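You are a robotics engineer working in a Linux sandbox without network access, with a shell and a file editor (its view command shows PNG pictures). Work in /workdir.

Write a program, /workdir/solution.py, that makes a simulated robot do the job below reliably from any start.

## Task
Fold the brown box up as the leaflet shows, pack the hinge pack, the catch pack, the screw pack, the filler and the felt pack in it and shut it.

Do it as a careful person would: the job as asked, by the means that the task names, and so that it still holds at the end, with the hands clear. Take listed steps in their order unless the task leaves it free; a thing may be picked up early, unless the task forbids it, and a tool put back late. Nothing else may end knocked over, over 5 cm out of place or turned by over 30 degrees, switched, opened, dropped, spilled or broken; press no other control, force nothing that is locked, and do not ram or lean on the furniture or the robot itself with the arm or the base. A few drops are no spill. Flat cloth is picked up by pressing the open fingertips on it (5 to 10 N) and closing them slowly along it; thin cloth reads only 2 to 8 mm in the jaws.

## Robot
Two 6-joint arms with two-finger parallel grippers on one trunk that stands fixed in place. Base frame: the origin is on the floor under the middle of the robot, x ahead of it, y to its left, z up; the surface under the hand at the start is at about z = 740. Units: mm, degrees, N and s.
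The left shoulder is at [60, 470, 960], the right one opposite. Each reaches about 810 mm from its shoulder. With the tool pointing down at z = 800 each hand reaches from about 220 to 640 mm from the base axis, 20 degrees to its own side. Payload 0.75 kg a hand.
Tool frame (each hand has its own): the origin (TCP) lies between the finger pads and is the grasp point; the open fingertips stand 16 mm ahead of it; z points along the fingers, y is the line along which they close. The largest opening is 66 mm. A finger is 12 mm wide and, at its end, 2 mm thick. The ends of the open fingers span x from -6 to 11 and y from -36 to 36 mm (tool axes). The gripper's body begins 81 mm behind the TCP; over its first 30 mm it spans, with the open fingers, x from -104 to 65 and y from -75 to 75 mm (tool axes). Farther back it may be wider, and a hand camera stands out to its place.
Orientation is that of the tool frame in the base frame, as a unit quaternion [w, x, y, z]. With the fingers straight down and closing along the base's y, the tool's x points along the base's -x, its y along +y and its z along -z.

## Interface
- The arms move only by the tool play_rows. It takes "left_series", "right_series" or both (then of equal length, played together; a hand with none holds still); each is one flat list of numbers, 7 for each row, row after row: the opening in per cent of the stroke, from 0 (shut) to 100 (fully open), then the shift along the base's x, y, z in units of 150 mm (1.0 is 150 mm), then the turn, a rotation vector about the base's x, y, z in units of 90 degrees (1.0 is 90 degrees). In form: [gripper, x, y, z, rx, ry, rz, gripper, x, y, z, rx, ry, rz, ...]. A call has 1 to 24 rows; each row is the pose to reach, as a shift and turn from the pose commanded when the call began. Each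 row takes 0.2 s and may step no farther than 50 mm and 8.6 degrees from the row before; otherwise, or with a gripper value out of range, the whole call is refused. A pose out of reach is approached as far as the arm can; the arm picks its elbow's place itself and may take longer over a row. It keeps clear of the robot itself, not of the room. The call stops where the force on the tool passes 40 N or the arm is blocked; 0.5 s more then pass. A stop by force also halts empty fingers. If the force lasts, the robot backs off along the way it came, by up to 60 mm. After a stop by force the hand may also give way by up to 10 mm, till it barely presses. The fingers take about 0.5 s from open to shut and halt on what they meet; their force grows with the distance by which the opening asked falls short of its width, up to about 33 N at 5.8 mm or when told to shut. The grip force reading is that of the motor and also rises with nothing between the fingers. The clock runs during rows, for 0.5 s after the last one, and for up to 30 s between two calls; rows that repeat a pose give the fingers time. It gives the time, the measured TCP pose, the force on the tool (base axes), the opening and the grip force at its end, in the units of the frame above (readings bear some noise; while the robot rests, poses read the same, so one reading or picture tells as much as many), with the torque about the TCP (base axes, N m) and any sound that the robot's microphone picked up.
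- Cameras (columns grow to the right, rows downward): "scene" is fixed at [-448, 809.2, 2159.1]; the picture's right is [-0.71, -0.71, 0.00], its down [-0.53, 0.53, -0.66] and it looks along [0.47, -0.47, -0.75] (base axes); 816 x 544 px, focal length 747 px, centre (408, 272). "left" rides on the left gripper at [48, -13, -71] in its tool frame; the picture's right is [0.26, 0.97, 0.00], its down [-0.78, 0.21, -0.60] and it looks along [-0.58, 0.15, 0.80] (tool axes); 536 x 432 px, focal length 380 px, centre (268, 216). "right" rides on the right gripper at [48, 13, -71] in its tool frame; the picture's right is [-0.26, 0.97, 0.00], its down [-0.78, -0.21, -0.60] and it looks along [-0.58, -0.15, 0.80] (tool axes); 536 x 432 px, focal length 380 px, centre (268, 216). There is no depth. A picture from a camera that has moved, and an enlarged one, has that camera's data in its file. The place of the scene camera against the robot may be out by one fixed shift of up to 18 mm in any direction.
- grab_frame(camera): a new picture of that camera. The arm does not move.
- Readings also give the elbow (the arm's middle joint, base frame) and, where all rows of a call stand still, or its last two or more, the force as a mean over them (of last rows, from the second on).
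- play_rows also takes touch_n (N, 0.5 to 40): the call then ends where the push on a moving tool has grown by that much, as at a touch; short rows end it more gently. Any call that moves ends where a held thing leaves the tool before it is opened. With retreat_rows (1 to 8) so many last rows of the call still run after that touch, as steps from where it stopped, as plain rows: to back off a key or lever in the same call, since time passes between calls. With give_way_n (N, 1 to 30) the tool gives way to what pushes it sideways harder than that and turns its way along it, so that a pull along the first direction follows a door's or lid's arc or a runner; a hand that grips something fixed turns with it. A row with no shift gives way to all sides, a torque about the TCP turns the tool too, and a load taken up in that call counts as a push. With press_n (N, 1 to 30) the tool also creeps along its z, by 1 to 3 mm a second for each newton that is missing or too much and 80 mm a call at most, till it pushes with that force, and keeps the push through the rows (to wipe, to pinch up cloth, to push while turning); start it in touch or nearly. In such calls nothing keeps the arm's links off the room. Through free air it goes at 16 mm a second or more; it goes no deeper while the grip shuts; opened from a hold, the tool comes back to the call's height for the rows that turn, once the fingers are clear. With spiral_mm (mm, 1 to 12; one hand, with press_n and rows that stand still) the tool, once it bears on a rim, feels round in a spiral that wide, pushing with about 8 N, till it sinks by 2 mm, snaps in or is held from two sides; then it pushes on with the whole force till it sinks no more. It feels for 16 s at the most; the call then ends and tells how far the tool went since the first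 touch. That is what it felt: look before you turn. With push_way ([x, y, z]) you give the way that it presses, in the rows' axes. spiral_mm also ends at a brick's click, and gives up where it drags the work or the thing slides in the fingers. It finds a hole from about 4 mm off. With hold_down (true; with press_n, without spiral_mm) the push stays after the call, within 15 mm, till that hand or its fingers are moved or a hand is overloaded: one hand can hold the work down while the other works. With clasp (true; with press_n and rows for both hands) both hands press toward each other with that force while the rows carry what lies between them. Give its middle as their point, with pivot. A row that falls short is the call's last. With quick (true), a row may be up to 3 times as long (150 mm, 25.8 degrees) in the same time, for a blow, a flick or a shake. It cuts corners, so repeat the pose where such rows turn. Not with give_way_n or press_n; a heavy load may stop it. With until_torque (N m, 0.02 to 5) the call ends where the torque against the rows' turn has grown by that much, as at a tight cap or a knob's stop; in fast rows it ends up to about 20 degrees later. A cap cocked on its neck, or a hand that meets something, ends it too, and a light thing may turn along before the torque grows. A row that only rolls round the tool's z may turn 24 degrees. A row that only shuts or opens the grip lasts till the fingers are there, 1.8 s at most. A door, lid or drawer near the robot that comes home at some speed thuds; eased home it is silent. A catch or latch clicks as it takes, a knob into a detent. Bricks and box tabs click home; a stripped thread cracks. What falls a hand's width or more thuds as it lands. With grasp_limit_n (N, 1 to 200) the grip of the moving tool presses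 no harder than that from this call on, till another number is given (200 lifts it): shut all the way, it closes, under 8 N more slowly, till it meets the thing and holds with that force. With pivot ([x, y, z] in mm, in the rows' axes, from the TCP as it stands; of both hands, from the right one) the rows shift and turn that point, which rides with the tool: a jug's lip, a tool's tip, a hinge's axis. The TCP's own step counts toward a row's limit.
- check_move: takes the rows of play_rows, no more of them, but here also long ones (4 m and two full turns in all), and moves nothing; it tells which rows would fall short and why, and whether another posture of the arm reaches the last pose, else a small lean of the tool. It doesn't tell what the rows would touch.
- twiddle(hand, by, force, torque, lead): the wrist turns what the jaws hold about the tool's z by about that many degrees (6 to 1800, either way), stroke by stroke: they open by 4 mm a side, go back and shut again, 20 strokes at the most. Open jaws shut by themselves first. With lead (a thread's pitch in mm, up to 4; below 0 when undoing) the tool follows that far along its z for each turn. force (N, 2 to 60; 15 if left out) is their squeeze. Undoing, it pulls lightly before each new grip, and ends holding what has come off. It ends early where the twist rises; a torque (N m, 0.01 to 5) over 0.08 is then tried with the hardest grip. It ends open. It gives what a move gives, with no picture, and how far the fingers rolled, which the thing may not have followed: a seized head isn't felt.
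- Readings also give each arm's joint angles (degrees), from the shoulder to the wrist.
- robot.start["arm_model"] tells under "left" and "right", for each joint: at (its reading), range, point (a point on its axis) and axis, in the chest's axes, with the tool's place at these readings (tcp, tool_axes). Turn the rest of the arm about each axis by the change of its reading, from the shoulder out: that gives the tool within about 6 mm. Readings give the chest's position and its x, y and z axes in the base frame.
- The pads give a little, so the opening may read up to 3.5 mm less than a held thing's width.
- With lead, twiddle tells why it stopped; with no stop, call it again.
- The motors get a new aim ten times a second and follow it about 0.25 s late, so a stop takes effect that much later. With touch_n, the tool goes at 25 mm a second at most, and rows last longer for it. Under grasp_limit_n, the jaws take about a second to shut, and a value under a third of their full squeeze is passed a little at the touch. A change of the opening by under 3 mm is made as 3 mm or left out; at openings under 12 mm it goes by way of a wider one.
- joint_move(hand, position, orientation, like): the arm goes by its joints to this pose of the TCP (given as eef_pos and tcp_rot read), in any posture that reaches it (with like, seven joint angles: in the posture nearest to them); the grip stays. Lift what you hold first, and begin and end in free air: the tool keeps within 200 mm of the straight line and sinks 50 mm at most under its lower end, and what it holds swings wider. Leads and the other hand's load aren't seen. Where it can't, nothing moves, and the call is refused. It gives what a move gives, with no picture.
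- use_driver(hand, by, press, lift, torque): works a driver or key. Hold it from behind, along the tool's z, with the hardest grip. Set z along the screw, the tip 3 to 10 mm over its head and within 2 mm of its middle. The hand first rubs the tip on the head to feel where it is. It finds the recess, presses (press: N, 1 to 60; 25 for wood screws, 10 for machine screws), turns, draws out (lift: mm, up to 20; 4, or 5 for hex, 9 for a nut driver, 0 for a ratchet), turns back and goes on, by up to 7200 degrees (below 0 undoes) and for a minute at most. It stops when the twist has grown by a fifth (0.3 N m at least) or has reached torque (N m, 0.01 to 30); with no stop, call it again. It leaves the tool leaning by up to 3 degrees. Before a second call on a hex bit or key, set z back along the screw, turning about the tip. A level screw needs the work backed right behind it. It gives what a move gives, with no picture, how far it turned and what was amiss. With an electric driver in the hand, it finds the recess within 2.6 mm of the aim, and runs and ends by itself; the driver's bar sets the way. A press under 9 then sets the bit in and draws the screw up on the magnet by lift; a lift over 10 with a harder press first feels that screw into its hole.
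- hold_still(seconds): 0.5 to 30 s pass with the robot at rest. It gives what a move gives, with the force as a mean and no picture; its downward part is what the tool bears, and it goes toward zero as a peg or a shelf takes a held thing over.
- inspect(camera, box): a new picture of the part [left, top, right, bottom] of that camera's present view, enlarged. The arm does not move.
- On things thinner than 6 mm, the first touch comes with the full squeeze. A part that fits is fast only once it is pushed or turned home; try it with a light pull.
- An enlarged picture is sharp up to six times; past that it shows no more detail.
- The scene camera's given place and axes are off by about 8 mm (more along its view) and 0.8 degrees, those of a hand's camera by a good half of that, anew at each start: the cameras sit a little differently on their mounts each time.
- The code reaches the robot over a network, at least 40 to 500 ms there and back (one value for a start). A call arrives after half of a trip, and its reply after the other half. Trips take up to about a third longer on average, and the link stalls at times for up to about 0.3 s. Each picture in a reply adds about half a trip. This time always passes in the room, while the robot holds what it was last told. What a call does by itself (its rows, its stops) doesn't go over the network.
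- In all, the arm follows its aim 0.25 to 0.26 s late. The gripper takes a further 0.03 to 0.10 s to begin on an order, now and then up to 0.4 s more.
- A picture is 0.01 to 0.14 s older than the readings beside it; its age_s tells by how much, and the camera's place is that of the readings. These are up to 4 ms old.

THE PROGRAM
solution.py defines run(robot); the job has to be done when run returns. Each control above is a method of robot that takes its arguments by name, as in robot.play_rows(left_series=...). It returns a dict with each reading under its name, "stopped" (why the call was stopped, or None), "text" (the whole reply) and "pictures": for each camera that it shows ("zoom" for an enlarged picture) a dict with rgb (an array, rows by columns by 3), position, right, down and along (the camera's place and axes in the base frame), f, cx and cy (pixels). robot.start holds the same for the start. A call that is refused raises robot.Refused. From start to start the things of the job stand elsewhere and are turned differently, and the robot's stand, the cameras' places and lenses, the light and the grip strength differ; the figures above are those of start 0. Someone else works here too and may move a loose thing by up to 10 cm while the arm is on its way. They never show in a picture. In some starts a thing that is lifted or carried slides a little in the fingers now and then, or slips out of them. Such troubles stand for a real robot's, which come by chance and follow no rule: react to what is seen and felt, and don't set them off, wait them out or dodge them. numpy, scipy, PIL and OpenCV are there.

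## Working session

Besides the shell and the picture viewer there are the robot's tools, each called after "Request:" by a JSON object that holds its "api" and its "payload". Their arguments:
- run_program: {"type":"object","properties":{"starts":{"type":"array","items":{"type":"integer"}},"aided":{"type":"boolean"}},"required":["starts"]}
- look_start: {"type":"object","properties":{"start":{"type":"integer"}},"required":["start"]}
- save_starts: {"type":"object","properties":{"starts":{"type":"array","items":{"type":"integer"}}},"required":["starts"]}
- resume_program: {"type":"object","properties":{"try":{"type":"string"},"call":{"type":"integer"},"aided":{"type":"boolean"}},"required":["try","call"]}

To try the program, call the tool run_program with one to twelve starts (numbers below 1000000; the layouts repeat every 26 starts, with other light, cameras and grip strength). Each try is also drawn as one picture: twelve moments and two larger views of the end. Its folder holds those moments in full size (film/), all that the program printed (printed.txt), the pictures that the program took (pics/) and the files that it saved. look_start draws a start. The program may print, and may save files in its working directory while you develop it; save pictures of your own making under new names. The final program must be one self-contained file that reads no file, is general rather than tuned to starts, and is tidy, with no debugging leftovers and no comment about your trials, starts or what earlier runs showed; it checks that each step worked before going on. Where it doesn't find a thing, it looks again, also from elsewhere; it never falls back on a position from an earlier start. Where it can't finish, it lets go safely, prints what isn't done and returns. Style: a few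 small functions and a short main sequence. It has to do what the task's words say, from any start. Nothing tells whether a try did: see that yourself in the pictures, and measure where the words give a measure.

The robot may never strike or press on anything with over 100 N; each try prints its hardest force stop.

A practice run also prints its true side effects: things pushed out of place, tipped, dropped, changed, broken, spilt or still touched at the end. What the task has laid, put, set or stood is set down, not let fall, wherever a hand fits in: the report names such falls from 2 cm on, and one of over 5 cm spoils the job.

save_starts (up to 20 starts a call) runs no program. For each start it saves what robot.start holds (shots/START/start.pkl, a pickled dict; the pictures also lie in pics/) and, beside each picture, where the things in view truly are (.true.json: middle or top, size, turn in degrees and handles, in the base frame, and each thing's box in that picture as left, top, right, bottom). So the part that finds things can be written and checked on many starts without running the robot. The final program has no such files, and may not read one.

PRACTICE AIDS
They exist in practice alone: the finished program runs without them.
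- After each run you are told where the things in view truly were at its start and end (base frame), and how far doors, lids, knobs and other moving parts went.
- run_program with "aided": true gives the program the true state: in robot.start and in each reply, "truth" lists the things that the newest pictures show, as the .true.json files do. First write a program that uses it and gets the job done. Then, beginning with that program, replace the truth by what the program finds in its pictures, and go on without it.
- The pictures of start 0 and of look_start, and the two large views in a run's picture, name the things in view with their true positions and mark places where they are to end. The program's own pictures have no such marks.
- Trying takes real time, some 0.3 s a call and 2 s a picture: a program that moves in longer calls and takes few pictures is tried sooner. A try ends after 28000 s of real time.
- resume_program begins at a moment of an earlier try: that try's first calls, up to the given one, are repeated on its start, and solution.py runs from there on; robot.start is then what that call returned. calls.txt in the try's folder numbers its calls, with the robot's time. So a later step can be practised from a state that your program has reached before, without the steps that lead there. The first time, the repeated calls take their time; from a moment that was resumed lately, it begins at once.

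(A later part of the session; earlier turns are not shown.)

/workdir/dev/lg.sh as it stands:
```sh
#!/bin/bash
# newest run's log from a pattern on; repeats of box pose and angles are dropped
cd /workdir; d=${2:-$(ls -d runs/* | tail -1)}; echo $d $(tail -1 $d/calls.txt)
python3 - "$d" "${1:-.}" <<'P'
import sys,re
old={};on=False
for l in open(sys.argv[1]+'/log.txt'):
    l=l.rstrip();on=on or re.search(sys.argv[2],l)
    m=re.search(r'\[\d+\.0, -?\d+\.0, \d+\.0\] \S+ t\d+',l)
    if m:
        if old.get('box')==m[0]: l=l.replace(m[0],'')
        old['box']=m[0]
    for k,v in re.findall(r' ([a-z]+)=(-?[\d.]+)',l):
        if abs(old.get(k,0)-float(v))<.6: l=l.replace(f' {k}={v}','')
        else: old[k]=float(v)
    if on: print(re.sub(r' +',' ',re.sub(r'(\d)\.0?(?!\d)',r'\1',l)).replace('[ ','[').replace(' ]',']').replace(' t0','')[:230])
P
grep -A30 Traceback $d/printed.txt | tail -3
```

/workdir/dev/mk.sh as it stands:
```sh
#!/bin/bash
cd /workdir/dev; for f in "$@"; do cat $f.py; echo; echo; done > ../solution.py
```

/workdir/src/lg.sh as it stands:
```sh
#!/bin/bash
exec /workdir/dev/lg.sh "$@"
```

```bash
cd /workdir/src; cat e_moves.py g_lid.py t1.py dev.py; cat mk.sh
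```

```text
# ---------------------------------------------------------------- ways of handling card

def lowest(R, y=0):
    """The corner of a fingertip that meets the table first."""
    return (10 if R[2, 0] < -0.08 else -2 if R[2, 0] > 0.08 else 4, y, 16)


def hold(cell, hand, x, y, R, force, over=110):
    """Press the card on the table with shut fingers."""
    at = lambda z, **more: cell.at((x, y, z), R, lowest(R), **more)
    cell.move(free=True, **{hand: [at(over, gap=0), at(14)]})
    cell.settle(hand, within=2)
    cell.move(8, **{hand: [at(3), at(3, force=-force * UP)]})
    say(cell, hand, 'hold', lowest(R))  #dev


class Edge:
    """A crease, the free edge beyond it, and an open hand whose outer finger works on that edge."""

    def __init__(self, cell, hand, name, spot, reach, R):
        self.cell, self.hand, self.name, self.reach, self.R = cell, hand, name, reach, R
        self.outward = np.array([*PANELS[name].outward, 0.0])
        self.crease = np.array([*np.where(self.outward[:2], PANELS[name].crease, spot), 1.5])
        self.outer, self.gap = np.sign(R[:, 1] @ self.outward), 66

    def scooped(self, scoop):
        return spin(scoop * np.cross(UP, self.outward)) @ self.R

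    def at(self, angle, scoop=6, radius=0, drop=0, push=0, lift=0):
        """The outer fingertip at the edge, pushing along the card and lifting across it."""
        c, s = cos_sin(angle)
        along, across = c * self.outward + s * UP, c * UP - s * self.outward
        point = self.crease + (self.reach + radius) * along - 1.2 * across - drop * UP
        tip = lowest(self.R, self.outer * self.gap / 2)
        return self.cell.at(point, self.scooped(scoop), tip, self.gap, lift * across - push * along)

    def move(self, ways, step=24):
        self.cell.against(self.hand, ways, step)
        say(self.cell, self.hand, str(self.name), lowest(self.R, self.outer * self.gap / 2))  #dev

    def come_down(self, scoop, height):
        self.cell.move(free=True, **{self.hand: [self.at(0, scoop, 8, -height), self.at(0, scoop, 8, -10)]})
        self.cell.settle(self.hand)

    def pry(self, lift, path):
        """Raise the edge off the table by the pad's friction, along a path of (angle, scoop, push)."""
        scoop = path[0][1]
        self.move([self.at(0, scoop, 7, lift=-2), self.at(0, scoop, push=2, lift=-2),
                   self.at(0, scoop, push=22, lift=-1), self.at(0, scoop, push=22)], 4)
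        for a, k, push in path: self.move([self.at(a, k, push=push, lift=lift * min(1, a / 10))], 8)  #dev

    def drop(self, angle, scoop):
        """Let a raised edge spring back, and draw the finger away from it."""
        self.move([self.at(0.7 * angle, scoop, push=3, lift=1), self.at(0.5 * angle, scoop, 11)], 6)

    def bend_over(self, top, force, seconds):
        """From under the raised edge push the panel over to top, let its crease set there, and ease it back."""
        self.move([self.at(0, 6, 10, -25), self.at(0, 6, 8, -6)], 12)
        self.move([self.at(a, drop=13, push=push, lift=lift) for a, push, lift in
                   ((22, 0, 0), (24, 4, 2), (32, 4, 4), (45, 3, 4), (60, 1, 4))], 6)
        self.gap = 30
        self.move([self.at(60, drop=13, lift=3)] * 2, 8)
        self.move([self.at(a, radius=-8, lift=np.interp(a, (top - 25, top), (4, force)))
                   for a in np.linspace(75, top, 7)], 8)
        self.cell.wait(seconds)
        say(self.cell, self.hand, 'held', lowest(self.R, self.outer * self.gap / 2))  #dev
        self.move([self.at(a - 4, radius=-6) for a in np.linspace(top - 6, 0.45 * top, 6)], 10)
        self.cell.rise(55, self.hand)


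def crease_up(cell, edge):
    """Pry a short panel up twice, so that it stays clear of the table."""
    edge.come_down(6, 90)
    edge.pry(5, [(a, 6, push) for a, push in ((5, 22), (10, 22), (15, 22), (20, 22), (27, 20), (35, 16), (43, 12), (50, 8))])
    edge.drop(50, 6)


def on_front(cell, z=25, tilt=0, **more):
    """The left hand astride the rolled front wall, with the tray tilted forward about that wall's foot."""
    T, foot = spin([-tilt, 0, 0]), np.array([0, 103, 0])
    return cell.at(foot + T @ (0, -5, z), T @ tool(0, 0), **more)


def drag(cell, x, y):
    """Pinch the formed tray's front wall and pull it until the tray stands square at this place."""
    cell.move(free=True, left=[on_front(cell, 110, gap=40), on_front(cell, 65)])
    cell.settle("left", within=1.5)
    cell.move(12, free=True, left=[on_front(cell)])
    cell.move(left=[Way(gap=0)] * 3)
    say(cell, 'left', 'pinched')  #dev
    ways, start, goal = [], (cell.centre, rz(cell.yaw)), (np.array([x, y, TABLE]), np.eye(3))
    for share in np.linspace(0, 1, 5)[1:]:
        cell.centre, B = between(start, goal, share)
        cell.yaw = rotvec(B)[2]
        ways.append(on_front(cell))
    cell.move(10, left=ways)
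    say(cell, 'left', 'dragged')  #dev


def release(cell, hand, gap=40, height=85):
    cell.move(**{hand: [Way(force=(0, 0, 0))]})
    cell.move(**{hand: [Way(gap=gap)] * 3})
    cell.rise(height, hand)
def tilted(angle):
    """Fingers that close along y and lean toward +y."""
    return spin([angle, 0, 0]) @ tool(0, 0)


def behind(angle, radius):
    """A point at this angle above the table and this distance from the back wall's crease."""
    c, s = cos_sin(angle)
    return np.array([0, -101.5 - radius * c, 1.5 + radius * s])


def raise_lid(cell):
    """Step 6: stand the back wall and the lid up, then lay them back to work on the lid's wings and flap."""
    def carry(angle, pull=0, gap=0, radius=282):
        force = pull * (behind(angle, 1) - behind(angle, 0))
        return cell.at(behind(angle, radius), tilted(np.clip(80 - angle, 8, 62)), (4, 0, 0), gap, force)

    drag(cell, 400, 10)
    cell.move(8, left=[on_front(cell, tilt=7)], right=[carry(25, gap=66, radius=350), carry(13, gap=66, radius=335)])
    say(cell, 'left', 'tilted')  #dev
    cell.move(10, free=True, right=[carry(13, gap=66, radius=280)])
    cell.move(right=[Way(gap=0)] * 3)
    say(cell, 'right', 'flap')  #dev
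    assert FAKE or cell.reading['right_opening'] > 0.5  #dev
    release(cell, "left")
    hold(cell, "left", 0, -25, tool(-90, 42), 22)
    for a, pull in ((17, 5), (17, 10), (22, 10), (28, 10), (35, 10), (45, 8), (55, 8), (70, 6), (80, 6), (90, 6)):
        cell.against("right", [carry(a, pull)], 15)
        say(cell, 'right', f'up {a}')  #dev
    zoom(cell, (0, -100, 120), 200)  #dev
    for a in (70, 55, 40, 25, 15, 9):
        cell.against("right", [carry(a, 6)], 20)
        say(cell, 'right', f'down {a}')  #dev
    cell.against("right", [carry(9)])
    cell.move(right=[Way(gap=50)] * 3)
    cell.move(12, right=[carry(15, gap=50), carry(18, gap=50, radius=335)])
    say(cell, 'right', 'laid')  #dev
    cell.rise(70, "right")
    cell.move(right=[cell.at((0, -330, 190), tool(0, 0))])
    hold(cell, "right", 0, -190, tool(0, 0), 6, 130)
    cell.wait(8)
    say(cell, 'right', 'flat')  #dev
    cell.rise(120, "right")
    say(cell, 'right', 'rest')  #dev
    cell.rise(100, "left")


def fold_wing(cell, s):
    edge = Edge(cell, "right", ("wing", s), -262, 45, tool(90, 28 if s < 0 else 42))
    cell.move(right=[edge.at(0, 6, 8, -120)], left=[cell.at((0, -150, 130), tool(-90, 42))])
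    hold(cell, "left", -25 * s, -235, tool(-90, 42), 28, 130)
    crease_up(cell, edge)
    true_look(cell); assert FAKE or cell.angles['wing', s] > 12  #dev
    edge.bend_over(160, 6, 12)
    cell.rise(120, "left")


def fold_flap(cell):
    edge = Edge(cell, "right", "flap", -15, 45.2, tool(0, 25))
    cell.move(right=[edge.at(0, 6, 8, -120)], left=[cell.at((0, -150, 130), tool(-90, 42))])
    hold(cell, "left", 5, -255, tool(-90, 45), 28, 130)
    crease_up(cell, edge)
    edge.bend_over(105, 5, 4)
    cell.rise(120, "left")


def shut(cell):
    """Step 8: swing the lid over, bend its flap in behind the front wall, and press it home."""
    L = tilted(-55)

    def under(angle, radius, lean=60):
        return cell.at(behind(angle, radius), tilted(lean), gap=0)

    def astride(angle, push=0):
        """The upper fingertip on the lid, the lower one behind the back wall."""
        point = outside("lid", 0, -211, {"back": 89, "lid": angle})[0]
        return cell.at(point, tilted(np.degrees(np.arccos((point[1] + 105.5) / 66))), (4, 33, 16), 66, (0, push, 0))

    def backstop(z, lean):
        return cell.at((0, 103, z), tilted(-lean), (4, 15, 16), 30, (0, -4, 0))

    def flap(lid_angle, flap_angle, clear=0, push=0):
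        point, inward = outside("flap", 0, -374, {"back": 89, "lid": lid_angle, "flap": flap_angle}, clear)
        return cell.at(point, L, gap=0, force=inward * push)

    cell.jump("right", under(25, 330, 48))
    drag(cell, 400, 0)
    cell.move(free=True, right=[under(3, 300, 48)])
    cell.move(8, left=[Way(force=-8 * UP)], right=[under(3.5, 240, 48)])
    say(cell, 'right', 'under')  #dev
    for way in (under(20, 225, 52), under(35, 215), under(50, 200), under(62, 185), under(70, 160), under(70, 115),
                under(62, 75), under(78, 85), under(92, 100), under(103, 108, 62)):
        cell.move(12, right=[way])
        say(cell, 'right', 'stroke')  #dev
    cell.move(right=[astride(30)] * 2)
    say(cell, 'right', 'astride')  #dev
    zoom(cell, (0, 0, 60), 200)  #dev
    cell.move(left=[backstop(25, 0)] * 2)
    cell.move(10, left=[backstop(45, 15), backstop(42, 55)])
    say(cell, 'left', 'backstop')  #dev
    for a in (40, 50, 58, 65):
        cell.move(6, right=[astride(a, 3)])
        say(cell, 'right', f'astride {a}')  #dev
    zoom(cell, (0, 0, 60), 170)  #dev
    true_look(cell)  #dev
    assert FAKE or cell.angles['lid'] > 55  #dev
    beta, phi = cell.angles["flap"], 65
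    cell.move(12, left=[cell.at((0, 145, 60), L, gap=0, force=(0, 0, 0)), cell.at((0, 145, 140), L), flap(phi, beta, clear=14)], right=[astride(65)])
    say(cell, 'left', 'off front')  #dev
    cell.move(5, left=[flap(phi, beta + 6, push=2)])
    say(cell, 'left', 'on flap')  #dev
    for lid_angle, flap_angle, push in ((67, 80, 5), (69, 95, 8), (73, 104, 9), (78, 104, 9), (82, 101, 8)):
        cell.move(5, left=[flap(lid_angle, flap_angle, push=push)], right=[astride(lid_angle - 2, push)])
        say(cell, 'left', f'flap {lid_angle} {flap_angle}')  #dev
    zoom(cell, (0, 0, 60), 170)  #dev
    cell.move(6, left=[flap(82, 85, clear=5)], right=[astride(81, 1)])
    say(cell, 'left', 'let go')  #dev
    cell.move(12, left=[cell.at((0, 115, 115), L), cell.at((0, 70, 110), L)])
    say(cell, 'left', 'over')  #dev
    cell.move(6, left=[cell.at((0, 72, 55), L, force=-5 * UP)])
    cell.wait(10)
    say(cell, 'left', 'home')  #dev
    cell.move(8, left=[Way(force=(0, 0, 0)), cell.at((0, 90, 110), L)], right=[Way(force=(0, 0, 0)), cell.at((0, -110, 100), tilted(30))])
    say(cell, 'left', 'off')  #dev
    cell.wait(5)
    say(cell, 'left', 'end')  #dev
    cell.rise(100, "left", "right")
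    zoom(cell, (0, 0, 60), 170)  #dev
def run(robot):
    cell = Cell(Rec(robot))
    for h, A in cell.arms.items():
        A.offset, A.shift = map(np.array, CAL[1][h]); A.take_over(cell.reading)
    cell.centre, cell.yaw = np.array([419., -12, 740]), -4
    cell.angles = {('side', 1): 90, ('side', -1): 90, 'front': 90, 'top': 90, 'inner': 90, **{('ear', s, t): 90 for s in (1, -1) for t in (1, -1)}}
    cell.jump('left', cell.at((0, 120, 130), tool(-90, 20)))
    cell.jump('right', cell.at((0, -200, 130), tool(0, 0)))
    true_look(cell)
    raise_lid(cell); true_look(cell)
    drag(cell, 395, 145); release(cell, 'left'); true_look(cell)
    fold_wing(cell, -1); true_look(cell)
    fold_wing(cell, 1); true_look(cell)
    fold_flap(cell); true_look(cell); zoom(cell, (0, -150, 30), 220)
    if FAKE: cell.angles['flap'] = 55
    shut(cell)
import pickle  #dev
np.set_printoptions(suppress=True, precision=1, linewidth=200)  #dev
FAKE = None  #dev
CAL = {4: {'left': ([0.67, 0.32, -0.62, -2.6, -0.63, -1.0], [-5.62, -1.41, -0.7]), 'right': ([0.65, 0.17, -0.13, -2.02, -0.55, -2.5], [-2.14, 3.02, 0.19])}, 1: {'left': ([1.42, 0.63, -0.25, -4.96, -1.33, 1.0], [-4.5, -3.51, 3.39]), 'right': ([-0.64, -0.15, -0.3, 1.85, -2.01, -3.5], [-9.63, 0.45, -0.9])}}  #dev
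NAMES = {'front wall': 'front', 'wall top': 'top', 'inner wall': 'inner', 'back wall': 'back', 'lid': 'lid', 'lid flap': 'flap', **{f'{w} side': ('side', s) for w, s in (('left', 1), ('right', -1))}, **{f'{w} lid wing': ('wing', s) for w, s in (('left', 1), ('right', -1))}, **{f'{w} {e} ear': ('ear', s, t) for w, s in (('left', 1), ('right', -1)) for e, t in (('front', 1), ('back', -1))}}  #dev
def log(*a):
    with open('log.txt', 'a') as f: print(*a, file=f)
def odd(r):
    o = [l for l in r['text'].split('\n') if not l.startswith(('clock', 'left_', 'right_', 'chest', 'left joints', 'right joints'))]
    if o or r['stopped']: log('ODD', r['clock'], o)
def things(cell): return {t['name']: t for t in cell.robot.truth or []}
def state(cell):
    T = dict(things(cell)); b = T.get('brown box', {})
    if 'brown box lid' in T and 'brown box back wall' not in T and b:
        d = (np.array(T['brown box lid']['pivot']) - b['centre']) @ rz(b['yaw'] - 180); T['brown box back wall'] = {'now': np.degrees(np.arctan2(d[2], -d[1] - 101.5))}
    return f"{b.get('centre')} {b.get('yaw')} t{b.get('tilt')} " + ' '.join(f"{''.join(w[0] for w in n[10:].split())}={t['now']:.1f}" for n, t in T.items() if 'now' in t)
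def say(cell, hand, tag='', tip=(4, 0, 16)):
    A = cell.arms[hand]; p, R = A.pose(cell.reading); B = rz(cell.yaw)
    log(tag, hand[0], 'tip', cell.where(hand, tip), 'err', (p + R @ tip - A.aim.p - A.aim.R @ tip) @ B, 'F', (np.array(cell.reading[hand + '_ft_force']) @ B).round(), 'op', cell.reading[hand + '_opening'], cell.reading[hand + '_finger_force'], state(cell))
def zoom(cell, p, size=150):
    c = cell.robot.grab_frame(camera='scene')['pictures']['scene'] if not hasattr(cell, 'sc') else cell.sc
    cell.sc = c; d = cell.place(p) - c['position']; z = d @ c['along']; x = c['cx'] + c['f'] * (d @ c['right']) / z; y = c['cy'] + c['f'] * (d @ c['down']) / z; w = size * c['f'] / z
    cell.robot.inspect(camera='scene', box=[int(v) for v in (max(0, x - 1.5 * w), max(0, y - w), min(816, x + 1.5 * w), min(544, y + w))])
def true_look(cell):
    if FAKE: return
    cell.robot.grab_frame(camera='scene'); T = things(cell); A = [(0, 0)]; Q = [T['brown box']['centre'][:2]]
    for n, k in NAMES.items():
        t = T.get('brown box ' + n)
        if t: cell.angles[k] = t['now']
        if t and PANELS[k].parent == 'base': A.append(PANELS[k].crease); Q.append(t['pivot'][:2])
    A = np.array(A, float); Q = np.array(Q, float); a = A - A.mean(0); c = Q - Q.mean(0); y = T['brown box']['yaw'] - 180; w = 5000
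    cell.yaw = np.degrees(np.arctan2((a[:, 0] * c[:, 1] - a[:, 1] * c[:, 0]).sum() + w * np.sin(np.radians(y)), (a * c).sum() + w * np.cos(np.radians(y))))
    cell.centre = np.r_[Q.mean(0) - rz(cell.yaw)[:2, :2] @ A.mean(0), TABLE]; log('look', cell.centre, round(cell.yaw, 1), state(cell))
class Rec:
    """Records every call; answers the first n calls from an earlier record when resuming."""
    def __init__(s, robot, old=None, n=0):
        s.robot = robot; s.Refused = robot.Refused; s.start = robot.start; s.old = []; s.i = 0; s.out = open('rec.pkl', 'wb')
        if old and not FAKE:
            with open(f'/workdir/runs/{old}/rec.pkl', 'rb') as f: s.start = pickle.load(f); s.old = [pickle.load(f) for _ in range(n)]
        s.truth = s.start.get('truth'); pickle.dump(s.start, s.out)
    def __getattr__(s, name):
        def call(**kw):
            if s.i < len(s.old):
                n, k, r = s.old[s.i]
                if n != name or repr(k)[:2000] != repr(kw)[:2000]: log('REPLAY DIFFERS', s.i + 1, n, name)
                if s.i == len(s.old) - 1: log('RESUMED')
            else:
                try: r = getattr(s.robot, name)(**kw)
                except s.Refused as e: r = str(e)
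            s.i += 1; pickle.dump((name, kw, r), s.out); s.out.flush()
            if isinstance(r, str): raise s.Refused(r)
            s.truth = r.get('truth') or s.truth
            return r
        return call
#!/bin/bash
cd /workdir/src; for f in "$@"; do cat $f.py; echo; echo; done > ../solution.py
```

Request:
{"api": "resume_program", "payload": {"try": "034_start1", "call": 194, "aided": true}}

```text
start 1: the program crashed; ended at 677 s after 163 calls; force stops 0; side effects: none; picture: runs/038_start1/film.png
truly, at the start (base frame, mm): brown box middle [407.0, 13.0, 741.0], turned 170.0 degrees; hinge pack middle [354.0, 287.0, 750.0], turned 129.0 degrees; brown box inside top [407.0, 12.0, 743.0], turned 170.0 degrees; catch pack middle [364.0, -473.0, 750.0], turned -135.0 degrees; screw pack middle [477.0, 304.0, 750.0], turned -156.0 degrees; filler middle [455.0, -459.0, 750.0], turned 169.0 degrees; felt pack middle [325.0, -393.0, 749.0], turned 177.0 degrees; brown box lid middle [361.0, -234.0, 741.0], turned to 0.0 degrees (shut 90.0, open 0.0); brown box right side middle [281.0, 37.0, 741.0], turned to 0.0 degrees (shut 90.0, open 0.0); brown box right lid wing middle [245.0, -216.0, 741.0], turned to 0.0 degrees (shut 90.0, open 0.0); brown box right front ear middle [304.0, 162.0, 741.0], turned to -0.0 degrees (shut 90.0, open 0.0); brown box back wall middle [384.0, -113.0, 741.0], turned to -0.0 degrees (shut 90.0, open 0.0); brown box lid flap middle [340.0, -350.0, 741.0], turned to 0.0 degrees (shut 90.0, open 0.0); brown box left lid wing middle [477.0, -259.0, 741.0], turned to 0.0 degrees (shut 90.0, open 0.0); brown box right back ear middle [258.0, -89.0, 741.0], turned to 0.0 degrees (shut 90.0, open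 0.0); brown box front wall middle [430.0, 139.0, 741.0], turned to -0.0 degrees (shut 90.0, open 0.0)
truly, at the end (base frame, mm): brown box middle [402.0, -6.0, 741.0], turned -180.0 degrees; hinge pack middle [354.0, 293.0, 750.0], turned 130.0 degrees; brown box inside top [402.0, -8.0, 743.0], turned -180.0 degrees; catch pack middle [365.0, -474.0, 750.0], turned -135.0 degrees; screw pack middle [477.0, 304.0, 750.0], turned -156.0 degrees; filler middle [455.0, -459.0, 750.0], turned 169.0 degrees; felt pack middle [326.0, -435.0, 749.0], turned 179.0 degrees; brown box wall top middle [401.0, 93.0, 795.0], turned to 82.9 degrees (shut 90.0, open 0.0); brown box front wall middle [401.0, 96.0, 768.0], turned to 89.5 degrees (shut 90.0, open 0.0); brown box inner wall middle [401.0, 89.0, 769.0], turned to 96.3 degrees (shut 90.0, open 0.0); brown box right front ear middle [329.0, 92.0, 768.0], turned to 89.6 degrees (shut 90.0, open 0.0); brown box left back ear middle [475.0, -105.0, 769.0], turned to 87.7 degrees (shut 90.0, open 0.0); brown box back wall middle [403.0, -134.0, 742.0], turned to 1.9 degrees (shut 90.0, open 0.0); brown box right back ear middle [330.0, -107.0, 768.0], turned to 85.3 degrees (shut 90.0, open 0.0); brown box left side middle [504.0, -5.0, 768.0], turned to 89.0 degrees (shut 90.0, open 0.0); brown box right side middle [300.0, -7.0, 768.0], turned to 89.2 degrees (shut 90.0, open 0.0)
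truly, parts that move: brown box lid turns from 90 (shut) to 0 (open) degrees: 0 at the start, -2.3 to 6.4 on the way, -1.7 at the end; brown box right side turns from 90 (shut) to 0 (open) degrees: 0 at the start, 0 to 89.3 on the way, 89.2 at the end; brown box right lid wing turns from 90 (shut) to 0 (open) degrees: 0 at the start, 0 to 164.1 on the way, 98.2 at the end; brown box right front ear turns from 90 (shut) to 0 (open) degrees: -0 at the start, -0 to 89.7 on the way, 89.6 at the end; brown box back wall turns from 90 (shut) to 0 (open) degrees: -0 at the start, -0 to 86 on the way, 1.9 at the end; brown box lid flap turns from 90 (shut) to 0 (open) degrees: 0 at the start, -8.2 to 120.3 on the way, 65.8 at the end; brown box left lid wing turns from 90 (shut) to 0 (open) degrees: 0 at the start, 0 to 170.2 on the way, 101.8 at the end; brown box right back ear turns from 90 (shut) to 0 (open) degrees: 0 at the start, 0 to 89.3 on the way, 85.3 at the end
Traceback (most recent call last):
  File "solution.py", line 651, in run
    shut(cell)
    ~~~~^^^^^^
  File "solution.py", line 611, in shut
    assert FAKE or cell.angles['lid'] > 55  #dev
           ^^^^^^^^^^^^^^^^^^^^^^^^^^^^^^^
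AssertionError
```

```bash
cd /workdir; dev/lg.sh | cut -c1-190
```

```text
runs/038_start1 357 677.0 s grab_frame
look [418.7 -12.3 740] -3.7 [419, -12, 741] 176 wt=88.6 fw=89.5 iw=90.6 rfe=89.6 lbe=87.8 rbe=85.4
pinched l tip [-0.6 98.2 25.1] err [-0.6 0.2 0.1] F [-0 1 6] op 8.4 32.8 [419, -13, 741] 176 iw=92 ls=89.3 rs=89.3
dragged l tip [0.9 97.9 26.3] err [0.9 -0.1 1.3] F [4 -3 -2] op 8.4 33 [401, 9, 742] 180
tilted l tip [0.1 101.6 27.2] err [0.1 0.5 1.8] F [2 -4 -2] op 8.4 32.8 [400, 11, 754] 180 t6 iw=92.9 wt=87.6 l=-1.6 bw=13.9
flap r tip [-0.9 -359.2 55.8] err [-0.9 1 -1.2] F [1 -1 1] op 2.1 33 lf=19.8 l=1.5 bw=14.9
hold l tip [2.7 -24.1 3.2] err [2.7 0.9 0.2] F [-4 6 19] op 0 23.1 [399, 8, 741] 180 lf=15 bw=5.5 wt=86.1
up 17 r tip [-1.5 -353.9 76.1] err [-1.5 3.2 -0.3] F [4 6 -4] op 1.9 32.5 lf=10.2 bw=10.5
up 17 r tip [-1.8 -353.9 77.6] err [-1.8 3.2 1.2] F [3 7 -6] op 1.9 32.8 
up 22 r tip [-2.3 -347.1 97.2] err [-2.3 2.3 -1.4] F [5 10 -7] op 1.9 32.9 [399, 7, 741] 179 lf=9.1 bw=14.7
up 28 r tip [-2.8 -336 122.2] err [-2.8 1.9 -1.8] F [0 8 -6] op 1.9 33.1 bw=20.1
up 35 r tip [-2 -319.7 149.5] err [-2 1.5 -2.4] F [-0 8 -9] op 1.9 33.3 [399, 7, 741] 180 bw=27
up 45 r tip [-1.8 -290.5 185.4] err [-1.8 1.3 -2.4] F [1 7 -10] op 1.9 32.4 bw=36.7
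up 55 r tip [-2 -255.3 216.5] err [-2 1.2 -1.5] F [-5 4 -9] op 1.9 32.7 [399, 6, 742] 180 bw=47.3 rbe=86.3
up 70 r tip [-0.7 -194.7 248] err [-0.7 0.4 -2.8] F [-4 0 -11] op 1.9 33.2 bw=62.5 rbe=87.6
up 80 r tip [-0.3 -149.1 260.7] err [-0.3 -0.9 -2.7] F [-4 -2 -11] op 1.9 33 [399, 6, 741] 180 lf=1.3 bw=74.3 lbe=88.5 rbe=88.5
up 90 r tip [0 -102.4 264.6] err [0 -3.1 -3.1] F [-5 -7 -11] op 1.9 32.9 [400, 6, 741] 180 lf=-8.2 bw=85.9 lbe=89.3 rbe=89.3
down 70 r tip [-0.5 -191.7 248.9] err [-0.5 3.5 -1.8] F [4 6 -5] op 1.9 32.8 lf=8 bw=65.7 lbe=88.2 rbe=87.9
down 55 r tip [-0.6 -252.9 218.1] err [-0.6 3.6 0.1] F [3 5 -4] op 1.9 33 bw=51.8 rbe=86.8
down 40 r tip [0.3 -304.7 171.8] err [0.3 2.5 1.3] F [2 4 -2] op 1.9 33.3 lf=8.9 bw=38 rbe=85.7
down 25 r tip [0.9 -342 114.3] err [0.9 2 2.8] F [3 4 -0] op 1.9 33.1 bw=24.5
down 15 r tip [0.9 -358.3 70.3] err [0.9 1.5 3.4] F [-2 6 2] op 1.9 33 lf=12.3 bw=14.3
down 9 r tip [1.2 -363.5 45.3] err [1.2 2.4 7.2] F [-8 8 16] op 1.9 33.5 lf=17.6 bw=8.4
laid r tip [-1 -406.3 99.1] err [-1 -0.3 1.6] F [-1 1 -3] op 50.2 0.1 lf=2.2 bw=12.3
hold r tip [-1.8 -191.3 3.5] err [-1.8 -1.3 0.5] F [-4 -3 17] op 0 25.9 bw=0 l=0
flat r tip [-1.7 -191.3 3.5] err [-1.7 -1.3 0.5] F [-4 -2 12] op 0 25 
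rest r tip [1.3 -188.8 125.7] err [1.3 1.2 2.7] F [-0 0 -2] op 0 26 l=-0.6
look [399.8 6.8 740] 0 [400, 7, 741] 180 bw=0.7
pinched l tip [-2.1 98.1 22.3] err [-2.1 0.1 -2.7] F [-1 2 1] op 8.4 33 [400, 6, 741] 180 iw=94.5 l=-1.3
dragged l tip [0.4 97.2 26.4] err [0.4 -0.8 1.4] F [3 -3 -2] op 8.4 33.1 [397, 144, 744] -180 t1 bw=0
look [397.3 145.1 740] 0 [397, 145, 742] -180 wt=84.6 bw=1.1
hold l tip [25.6 -235.4 3.1] err [0.6 -0.4 0.1] F [-2 4 20] op 0 23.8 [398, 144, 743] -180 t1 l=0
('wing', -1) r tip [-139.5 -263.7 -2] err [2.5 -1.7 -2.3] F [-19 -6 5] op 66.1 0.1 [398, 145, 743] -180 t1
('wing', -1) r tip [-139.5 -263.6 -0.7] err [2.4 -1.6 -4.9] F [-16 -1 -4] op 66.1 0.3 rlw=1.9
('wing', -1) r tip [-139.3 -263.5 4] err [2.2 -1.5 -4.2] F [-19 -2 -3] op 66.1 0.2 rlw=7.7
('wing', -1) r tip [-138.7 -263.3 6.4] err [2.1 -1.3 -5.6] F [-18 -1 -4] op 66.1 0.5 rlw=10.8
('wing', -1) r tip [-138.5 -263.2 8.7] err [1.2 -1.2 -7.1] F [-18 -1 -4] op 66.1 0.2 rlw=14
('wing', -1) r tip [-136.5 -263.2 16.1] err [1.2 -1.2 -4.8] F [-13 1 -3] op 65.9 0.5 rlw=23.7
('wing', -1) r tip [-133.8 -263.3 21.6] err [0.7 -1.3 -4.8] F [-10 2 -2] op 65.9 0 rlw=31.5
('wing', -1) r tip [-130.3 -263.5 27.3] err [0.4 -1.5 -4] F [-9 -0 -3] op 65.9 0.2 rlw=40
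('wing', -1) r tip [-126.1 -263.4 31.7] err [0.8 -1.4 -3.5] F [-6 1 -4] op 65.9 0.2 rlw=48
('wing', -1) r tip [-148.2 -262.3 24.8] err [0 -0.3 0.7] F [3 2 -3] op 65.9 0 rlw=20.5
look [398.5 144.9 740] 0.1 
('wing', -1) r tip [-149.6 -263.6 5.6] err [0.4 -1.6 -0.7] F [-2 -2 1] op 65.9 0 
('wing', -1) r tip [-124.2 -262.8 25.3] err [-3.7 -0.8 -1.5] F [-9 -3 -1] op 65.9 0.6 rlw=51.7
('wing', -1) r tip [-120.5 -262.2 26.8] err [0 -0.2 -0.1] F [1 2 -3] op 30.2 0.5 [399, 145, 743] -180 t1 rlw=57.6
('wing', -1) r tip [-62.9 -263.1 14] err [-0.3 -1.1 -1.3] F [-3 -2 4] op 30.2 0.3 rlw=161.3
held r tip [-61.4 -262.9 12.6] err [1.2 -0.9 -2.6] F [-4 -1 3] op 30.4 1.6 rlw=164.1
('wing', -1) r tip [-113.3 -262.9 37.6] err [-0.6 -0.9 0.4] F [2 3 -2] op 30 0.2 rlw=98.3
look [399.3 144.9 740] -0 [399, 145, 741] -180 bw=0.3
hold l tip [-26.5 -235.7 3.2] err [-1.5 -0.7 0.2] F [-0 1 21] op 0 23.8 [399, 144, 742] -180
('wing', 1) r tip [141.3 -263.8 3.9] err [-0.7 -1.8 3.6] F [19 2 -3] op 66.1 0.4 [400, 144, 742] 180 llw=3.7
('wing', 1) r tip [140.9 -264.2 6.8] err [-1 -2.2 2.6] F [21 2 -4] op 66.1 0.2 llw=7.7
('wing', 1) r tip [140.5 -264.3 10.5] err [-1 -2.3 2.4] F [22 2 -4] op 66.1 0.1 llw=12.5
('wing', 1) r tip [139.4 -265.5 12.6] err [-1.3 -3.5 0.6] F [21 2 -4] op 66.1 0.3 [401, 143, 742] 180 llw=14.9
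('wing', 1) r tip [138 -266.1 16.1] err [-1.7 -4.1 0.3] F [22 4 -2] op 66.1 0.2 [401, 143, 742] 179 llw=19.9
('wing', 1) r tip [136.4 -266.6 20.4] err [-1.2 -4.6 -0.4] F [20 2 -1] op 66.1 0 [401, 142, 742] 179 llw=25.7
('wing', 1) r tip [134.5 -267.3 23.9] err [-0 -5.3 -2.4] F [16 3 -2] op 65.9 0.5 [402, 142, 742] 179 llw=30.7
('wing', 1) r tip [120.1 -259.1 27.2] err [-10.7 2.9 -4.1] F [3 3 -2] op 65.9 0 llw=12.8
('wing', 1) r tip [114.6 -257.8 28.4] err [-12.3 4.2 -6.8] F [4 3 -2] op 65.9 0.1 
('wing', 1) r tip [147.7 -265 22.6] err [-0.6 -3 -1.5] F [-4 -2 2] op 65.9 0.3 
look [401.6 142.1 740] -0.7 
('wing', 1) r tip [149.4 -263.5 5.5] err [-0.6 -1.5 -0.8] F [1 -0 2] op 65.9 0 
('wing', 1) r tip [123.5 -262.6 32.3] err [2.9 -0.6 5.4] F [10 4 -3] op 65.9 0.1 llw=53.8
('wing', 1) r tip [123 -263.4 28.6] err [2.4 -1.4 1.7] F [-2 -2 2] op 30.4 1.7 
('wing', 1) r tip [62.5 -264 13.6] err [-0.2 -2 -1.7] F [4 -0 4] op 30.4 1 llw=163
held r tip [59.8 -264.1 9.8] err [-2.8 -2.1 -5.5] F [2 -0 5] op 30.4 1.5 llw=170.2
('wing', 1) r tip [112.6 -264.4 35.7] err [-0.1 -2.4 -1.5] F [-4 -2 0] op 30 0 llw=101.9
look [401.6 142.6 740] -0.9 [402, 143, 741] 179
hold l tip [5.7 -255.9 3.1] err [0.7 -0.9 0.1] F [0 1 22] op 0 23.6 [402, 142, 742] 179
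flap r tip [-15.9 -391.7 0.3] err [-0.9 1.3 -0] F [-5 -19 7] op 66.1 0.1 
flap r tip [-16 -391.5 0.9] err [-1 1.4 -3.3] F [-1 -18 -4] op 66.1 0 lf=3.4
flap r tip [-15.9 -390.9 5.9] err [-0.9 1.6 -2.3] F [-2 -17 -2] op 66.1 0.3 lf=9.8
flap r tip [-16 -390.3 9] err [-1 1.5 -3.1] F [-4 -17 -2] op 66.1 0.2 lf=13.8
flap r tip [-15.8 -389.9 12.1] err [-0.8 0.8 -3.8] F [-2 -16 -3] op 66.1 0.5 lf=17.8
flap r tip [-15.9 -387.4 18.4] err [-0.9 1.2 -2.6] F [-1 -14 -2] op 65.9 0.3 lf=26.6
flap r tip [-16.2 -382.3 25.6] err [-1.2 3.2 -0.8] F [-1 -8 -1] op 65.9 0.1 [402, 143, 742] 179 lf=37.2
flap r tip [-15.8 -378.9 30] err [-0.8 2.7 -1.4] F [0 -6 -2] op 65.9 0 lf=44.4
flap r tip [-16.2 -375.8 34.7] err [-1.2 2 -0.6] F [0 -4 -3] op 65.9 0 lf=50.3
flap r tip [-13.8 -399.8 25.4] err [1.2 -0.5 1.3] F [2 3 -3] op 65.9 0.1 lf=20.5
flap r tip [-15 -400.8 6.6] err [0 0.2 0.3] F [-2 -2 2] op 65.9 0.1 
flap r tip [-16 -374.1 26.4] err [-1 -2.7 -0.7] F [-1 -6 -2] op 65.9 0 lf=51.5
flap r tip [-13.5 -370.5 28.8] err [1.5 0.9 1.7] F [3 2 -3] op 30.2 1.1 lf=57.5
flap r tip [-15.2 -339.3 38.6] err [-0.2 0.1 0.9] F [-3 -5 3] op 30.4 1.5 lf=102.1
held r tip [-15.3 -337.9 38.4] err [-0.3 1.4 0.7] F [-2 -5 1] op 30.4 1.6 lf=104.4
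flap r tip [-15.1 -377.8 28.3] err [-0.1 -0.6 0.9] F [0 1 2] op 30 0 lf=58.7
look [402.4 143.4 740] -0.8 [402, 143, 741] 179
pinched l tip [-1.3 99.8 23] err [-1.3 1.8 -2] F [-1 1 4] op 8.4 33 [402, 145, 741] 179 iw=95.9
dragged l tip [0.2 97.2 26.6] err [0.2 -0.8 1.6] F [-3 4 1] op 8.4 33.2 [402, -1, 744] -180 t1 iw=96.7 wt=83.8 l=-1.2
under r tip [2.4 -348.4 16.7] err [2.4 -7.3 0.5] F [3 -8 0] op 0 25.6 [402, 0, 741] -179 lf=94.1 bw=2.1
stroke r tip [1.9 -315.7 79.3] err [1.9 -2.8 0.8] F [3 -3 -2] op 0 25.4 fw=90.2 lf=120.3 l=0.5 bw=9.7
stroke r tip [-0.7 -278.2 125.6] err [-0.7 -0.6 0.8] F [0 -0 -2] op 0 25.8 [402, 0, 741] -180 lf=65.8 l=-1.7 bw=2.1
stroke r tip [1.7 -231.2 156.2] err [1.7 -1.1 1.5] F [-1 1 -2] op 0 26.1 
stroke r tip [0.8 -189.2 166.5] err [0.8 -0.8 1.6] F [-0 -1 -3] op 0 25.3 
stroke r tip [0.8 -157.1 151] err [0.8 -0.9 -0.9] F [-3 -2 1] op 0 26.1 
stroke r tip [0.6 -142.3 108.6] err [0.6 -1.5 -1] F [-2 -2 1] op 0 25.5 
stroke r tip [0.3 -138.4 65.9] err [0.3 -1.7 -1.9] F [-3 -1 2] op 0 25.9 
stroke r tip [1.8 -120.3 86.5] err [1.8 -1.1 1.9] F [1 -1 -1] op 0 26.1 
stroke r tip [1.7 -98.8 104] err [1.7 -0.8 2.5] F [0 -0 -2] op 0 26.2 
stroke r tip [0.2 -79.3 105.2] err [0.2 -2.1 -1.5] F [-3 -2 1] op 0 26 
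astride r tip [-2 -90.7 72.6] err [-2 0.3 -2.5] F [0 1 0] op 65.9 0 
backstop l tip [-1.6 93.7 54.8] err [-1.6 -0.7 0.5] F [0 -0 1] op 30.2 0 [402, -6, 741] -180 wt=82.9 fw=89.5
astride 40 r tip [1.5 -85.4 75.6] err [1.5 1.4 3.4] F [-0 -0 -3] op 65.9 0.1 
astride 50 r tip [1.8 -81.5 72.4] err [1.8 1.6 4] F [-0 -1 -2] op 65.9 0.1 
astride 58 r tip [2 -78.4 70] err [2 2.3 5.2] F [0 0 -2] op 65.9 0 
astride 65 r tip [0.6 -76.8 63] err [0.6 2.1 1.9] F [-2 -2 1] op 65.9 0.1 
look [401.8 -5.8 740] 0.5 
    assert FAKE or cell.angles['lid'] > 55  #dev
           ^^^^^^^^^^^^^^^^^^^^^^^^^^^^^^^
AssertionError
```

```bash
cd /workdir; tail -50 runs/038_start1/calls.txt | cut -c1-100; cat src/rd.py; cat src/fake.py; cat dev/lg.sh
```

```text
308 600.7 s play_rows
309 603.8 s play_rows
310 604.7 s play_rows
311 605.5 s play_rows
312 606.3 s play_rows
313 607.2 s play_rows
314 608.0 s play_rows
315 609.2 s play_rows
316 610.1 s play_rows
317 611.0 s play_rows
318 612.7 s play_rows
319 614.0 s play_rows
320 616.7 s play_rows
321 618.1 s play_rows
322 620.6 s play_rows
323 625.2 s hold_still
324 627.3 s play_rows
325 629.0 s play_rows
326 632.2 s play_rows
327 632.4 s grab_frame
328 632.6 s inspect
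329 635.3 s joint_move
330 640.0 s play_rows
331 640.8 s play_rows
332 641.6 s play_rows
333 643.1 s play_rows
334 644.3 s play_rows
335 648.2 s play_rows
336 650.5 s play_rows
337 652.8 s play_rows
338 654.7 s play_rows
339 656.3 s play_rows
340 657.9 s play_rows
341 659.4 s play_rows
342 660.6 s play_rows
343 662.0 s play_rows
344 663.5 s play_rows
345 664.7 s play_rows
346 665.9 s play_rows
347 667.0 s play_rows
348 668.2 s play_rows
349 668.3 s inspect
350 669.8 s play_rows
351 672.7 s play_rows
352 673.7 s play_rows
353 674.8 s play_rows
354 675.8 s play_rows
355 676.7 s play_rows
356 676.8 s inspect
357 677.0 s grab_frame
import pickle,sys,numpy as np
np.set_printoptions(suppress=True,precision=1,linewidth=200)
def load(run):
    out=[]
    with open(f'/workdir/runs/{run}/rec.pkl','rb') as f:
        start=pickle.load(f)
        while True:
            try: out.append(pickle.load(f))
            except EOFError: break
    return start,out
if __name__=='__main__':
    start,C=load(sys.argv[1]);h=sys.argv[4]
    for i in range(int(sys.argv[2]),int(sys.argv[3])):
        n,k,r=C[i]
        if 'clock' not in r: print(i+1,n);continue
        s=np.reshape(k.get(h+'_series',[0]*7),(-1,7))
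        print(i+1,n,len(s),s[-1,1:4]*150,r['clock'],r[h+'_eef_pos'],r[h+'_ft_force'],r[h+'_torque'],r[h+'_joint angles'])
"""Kinematic stand-in for the robot: catches reach errors, near collisions and typos before a real try."""
import sys,pickle,json,inspect,numpy as np
sys.path.insert(0,'/workdir/dev')
from geom import hand_parts,poly_dist,cKDTree,Rot,nearest,margin,inverse,SIDE
class Fake:
    class Refused(Exception): pass
    def __init__(s,n,g):
        s.start=pickle.load(open(f'/workdir/shots/{n}/start.pkl','rb'));s.start['truth']=json.load(open(f'/workdir/shots/{n}/pics/000_scene.true.json'))['things'];s.G=g;g['FAKE']=s
        s.P={h:(np.array(s.start[h+'_eef_pos']),Rot.from_quat(np.roll(s.start[h+'_tcp_rot'],-1)).as_matrix()) for h in SIDE};s.t=0;s.g={h:100 for h in SIDE};s.q={h:inverse(h,*s.P[h]) for h in SIDE};s.n=0
    def reply(s):
        r=dict(s.start,text='clock',clock=s.t,pictures={},stopped=None);s.n+=1
        for h,(p,R) in s.P.items():
            sag,play=s.G['sag_and_play'](h,s.q[h]);q=s.q[h]+sag;p,R=s.G['forward'](h,q)
            r[h+'_eef_pos']=list(p);r[h+'_tcp_rot']=list(np.roll(Rot.from_matrix(R).as_quat(),1));r[h+'_joint angles']=list(np.insert(q,2,0));r[h+'_opening']=s.g[h]*.66
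        return r
    def play_rows(s,left_series=None,right_series=None,**k):
        for h,x in(('left',left_series),('right',right_series)):
            if not x: continue
            x=np.reshape(x,(-1,7));p0,R0=s.P[h];assert len(x)<=24
            for r in x:
                p,R=p0+150*r[1:4],Rot.from_rotvec(r[4:]*np.pi/2).as_matrix()@R0;pp,RR=s.P[h]
                assert np.linalg.norm(p-pp)<=50 and np.degrees(Rot.from_matrix(R@RR.T).magnitude())<=8.6,'row too long';assert 0<=r[0]<=100
                q=nearest(h,p,R,s.q[h])
                if q is None or np.abs(q-s.q[h]).max()>25: print('JOINTS',s.n,h,s.q[h],q)
                s.P[h]=(p,R);s.g[h]=r[0];s.q[h]=s.q[h] if q is None else q
        s.t+=.2*len(left_series or right_series)/7+.7;return s.reply()
    def joint_move(s,hand,position,orientation,like=None):
        s.P[hand]=(np.array(position),Rot.from_quat(np.roll(orientation,-1)).as_matrix());s.q[hand]=nearest(hand,*s.P[hand],np.delete(like,2));s.t+=3;return s.reply()
    def hold_still(s,seconds): s.t+=seconds;return s.reply()
    def grab_frame(s,camera): return dict(s.reply(),pictures={camera:s.start['pictures'][camera]})
    def inspect(s,camera,box): return s.grab_frame(camera)
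    def check(s,c,rows):
        low={};G=s.G;tag='/'.join(f'{f.function}:{f.lineno}' for f in inspect.stack()[2:6][::-1] if f.function not in('move','against','<module>','run'))
        def note(k,v): low[k]=min(low.get(k,1e9),v)
        n=max(map(len,rows.values()));q={h:c.arms[h].q for h in SIDE};B=G['rz'](c.yaw);fr={k:G['panel_frame'](k,c.angles) for k in G['PANELS']}
        for i in list(range(0,n-1,2))+[n-1]:
            parts={}
            for h in SIDE:
                p,R,g,f=rows[h][min(i,len(rows[h])-1)] if h in rows else c.arms[h].aim
                qq=nearest(h,p-c.arms[h].shift,R,q[h])
                if qq is None: print('UNREACHABLE',tag,h,p,inverse(h,p,R));continue
                q[h]=qq;parts[h]=hand_parts(h,p,R,g,qq)
                if h not in rows: continue
                note(h[0]+' joints',margin(qq));note(h[0]+' sing',abs(qq[4]));note(h[0]+' reach',(605-np.linalg.norm(p-200*R[:,2]-G['shoulder'](h)))/2)
                for k,P in parts[h].items():
                    note(f'{h[0]} {k} platform',np.hypot(np.maximum(P[:,0]-170,0),np.maximum(P[:,2]-833,0)).min()-10)
                    if k in('f+','f-'): continue
                    note(f'{h[0]} {k} table',P[:,2].min()-740)
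                    for nme,(Rp,t) in fr.items(): note(f'{h[0]} {k} {nme}',poly_dist(((P-c.centre)@B-t)@Rp,G['PANELS'][nme].outline).min())
            if len(parts)==2:
                T=cKDTree(np.vstack(list(parts['left'].values())));note('hands',T.query(np.vstack(list(parts['right'].values())))[0].min()-15)
        bad={k:round(v) for k,v in low.items() if v<8}
        if bad: print(s.n,tag,bad)
if __name__=='__main__':
    g={};exec(compile(open('/workdir/solution.py').read(),'solution.py','exec'),g);f=Fake(int(sys.argv[1]),g)
    import os;os.makedirs('/tmp/fk',exist_ok=True);os.chdir('/tmp/fk');g['run'](f);print('fake ok',f.t,f.n)
#!/bin/bash
# newest run's log from a pattern on; repeats of box pose and angles are dropped
cd /workdir; d=${2:-$(ls -d runs/* | tail -1)}; echo $d $(tail -1 $d/calls.txt)
python3 - "$d" "${1:-.}" <<'P'
import sys,re
old={};on=False
for l in open(sys.argv[1]+'/log.txt'):
    l=l.rstrip();on=on or re.search(sys.argv[2],l)
    m=re.search(r'\[\d+\.0, -?\d+\.0, \d+\.0\] \S+ t\d+',l)
    if m:
        if old.get('box')==m[0]: l=l.replace(m[0],'')
        old['box']=m[0]
    for k,v in re.findall(r' ([a-z]+)=(-?[\d.]+)',l):
        if abs(old.get(k,0)-float(v))<.6: l=l.replace(f' {k}={v}','')
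        else: old[k]=float(v)
    if on: print(re.sub(r' +',' ',re.sub(r'(\d)\.0?(?!\d)',r'\1',l)).replace('[ ','[').replace(' ]',']').replace(' t0','')[:230])
P
grep -A30 Traceback $d/printed.txt | tail -3
```

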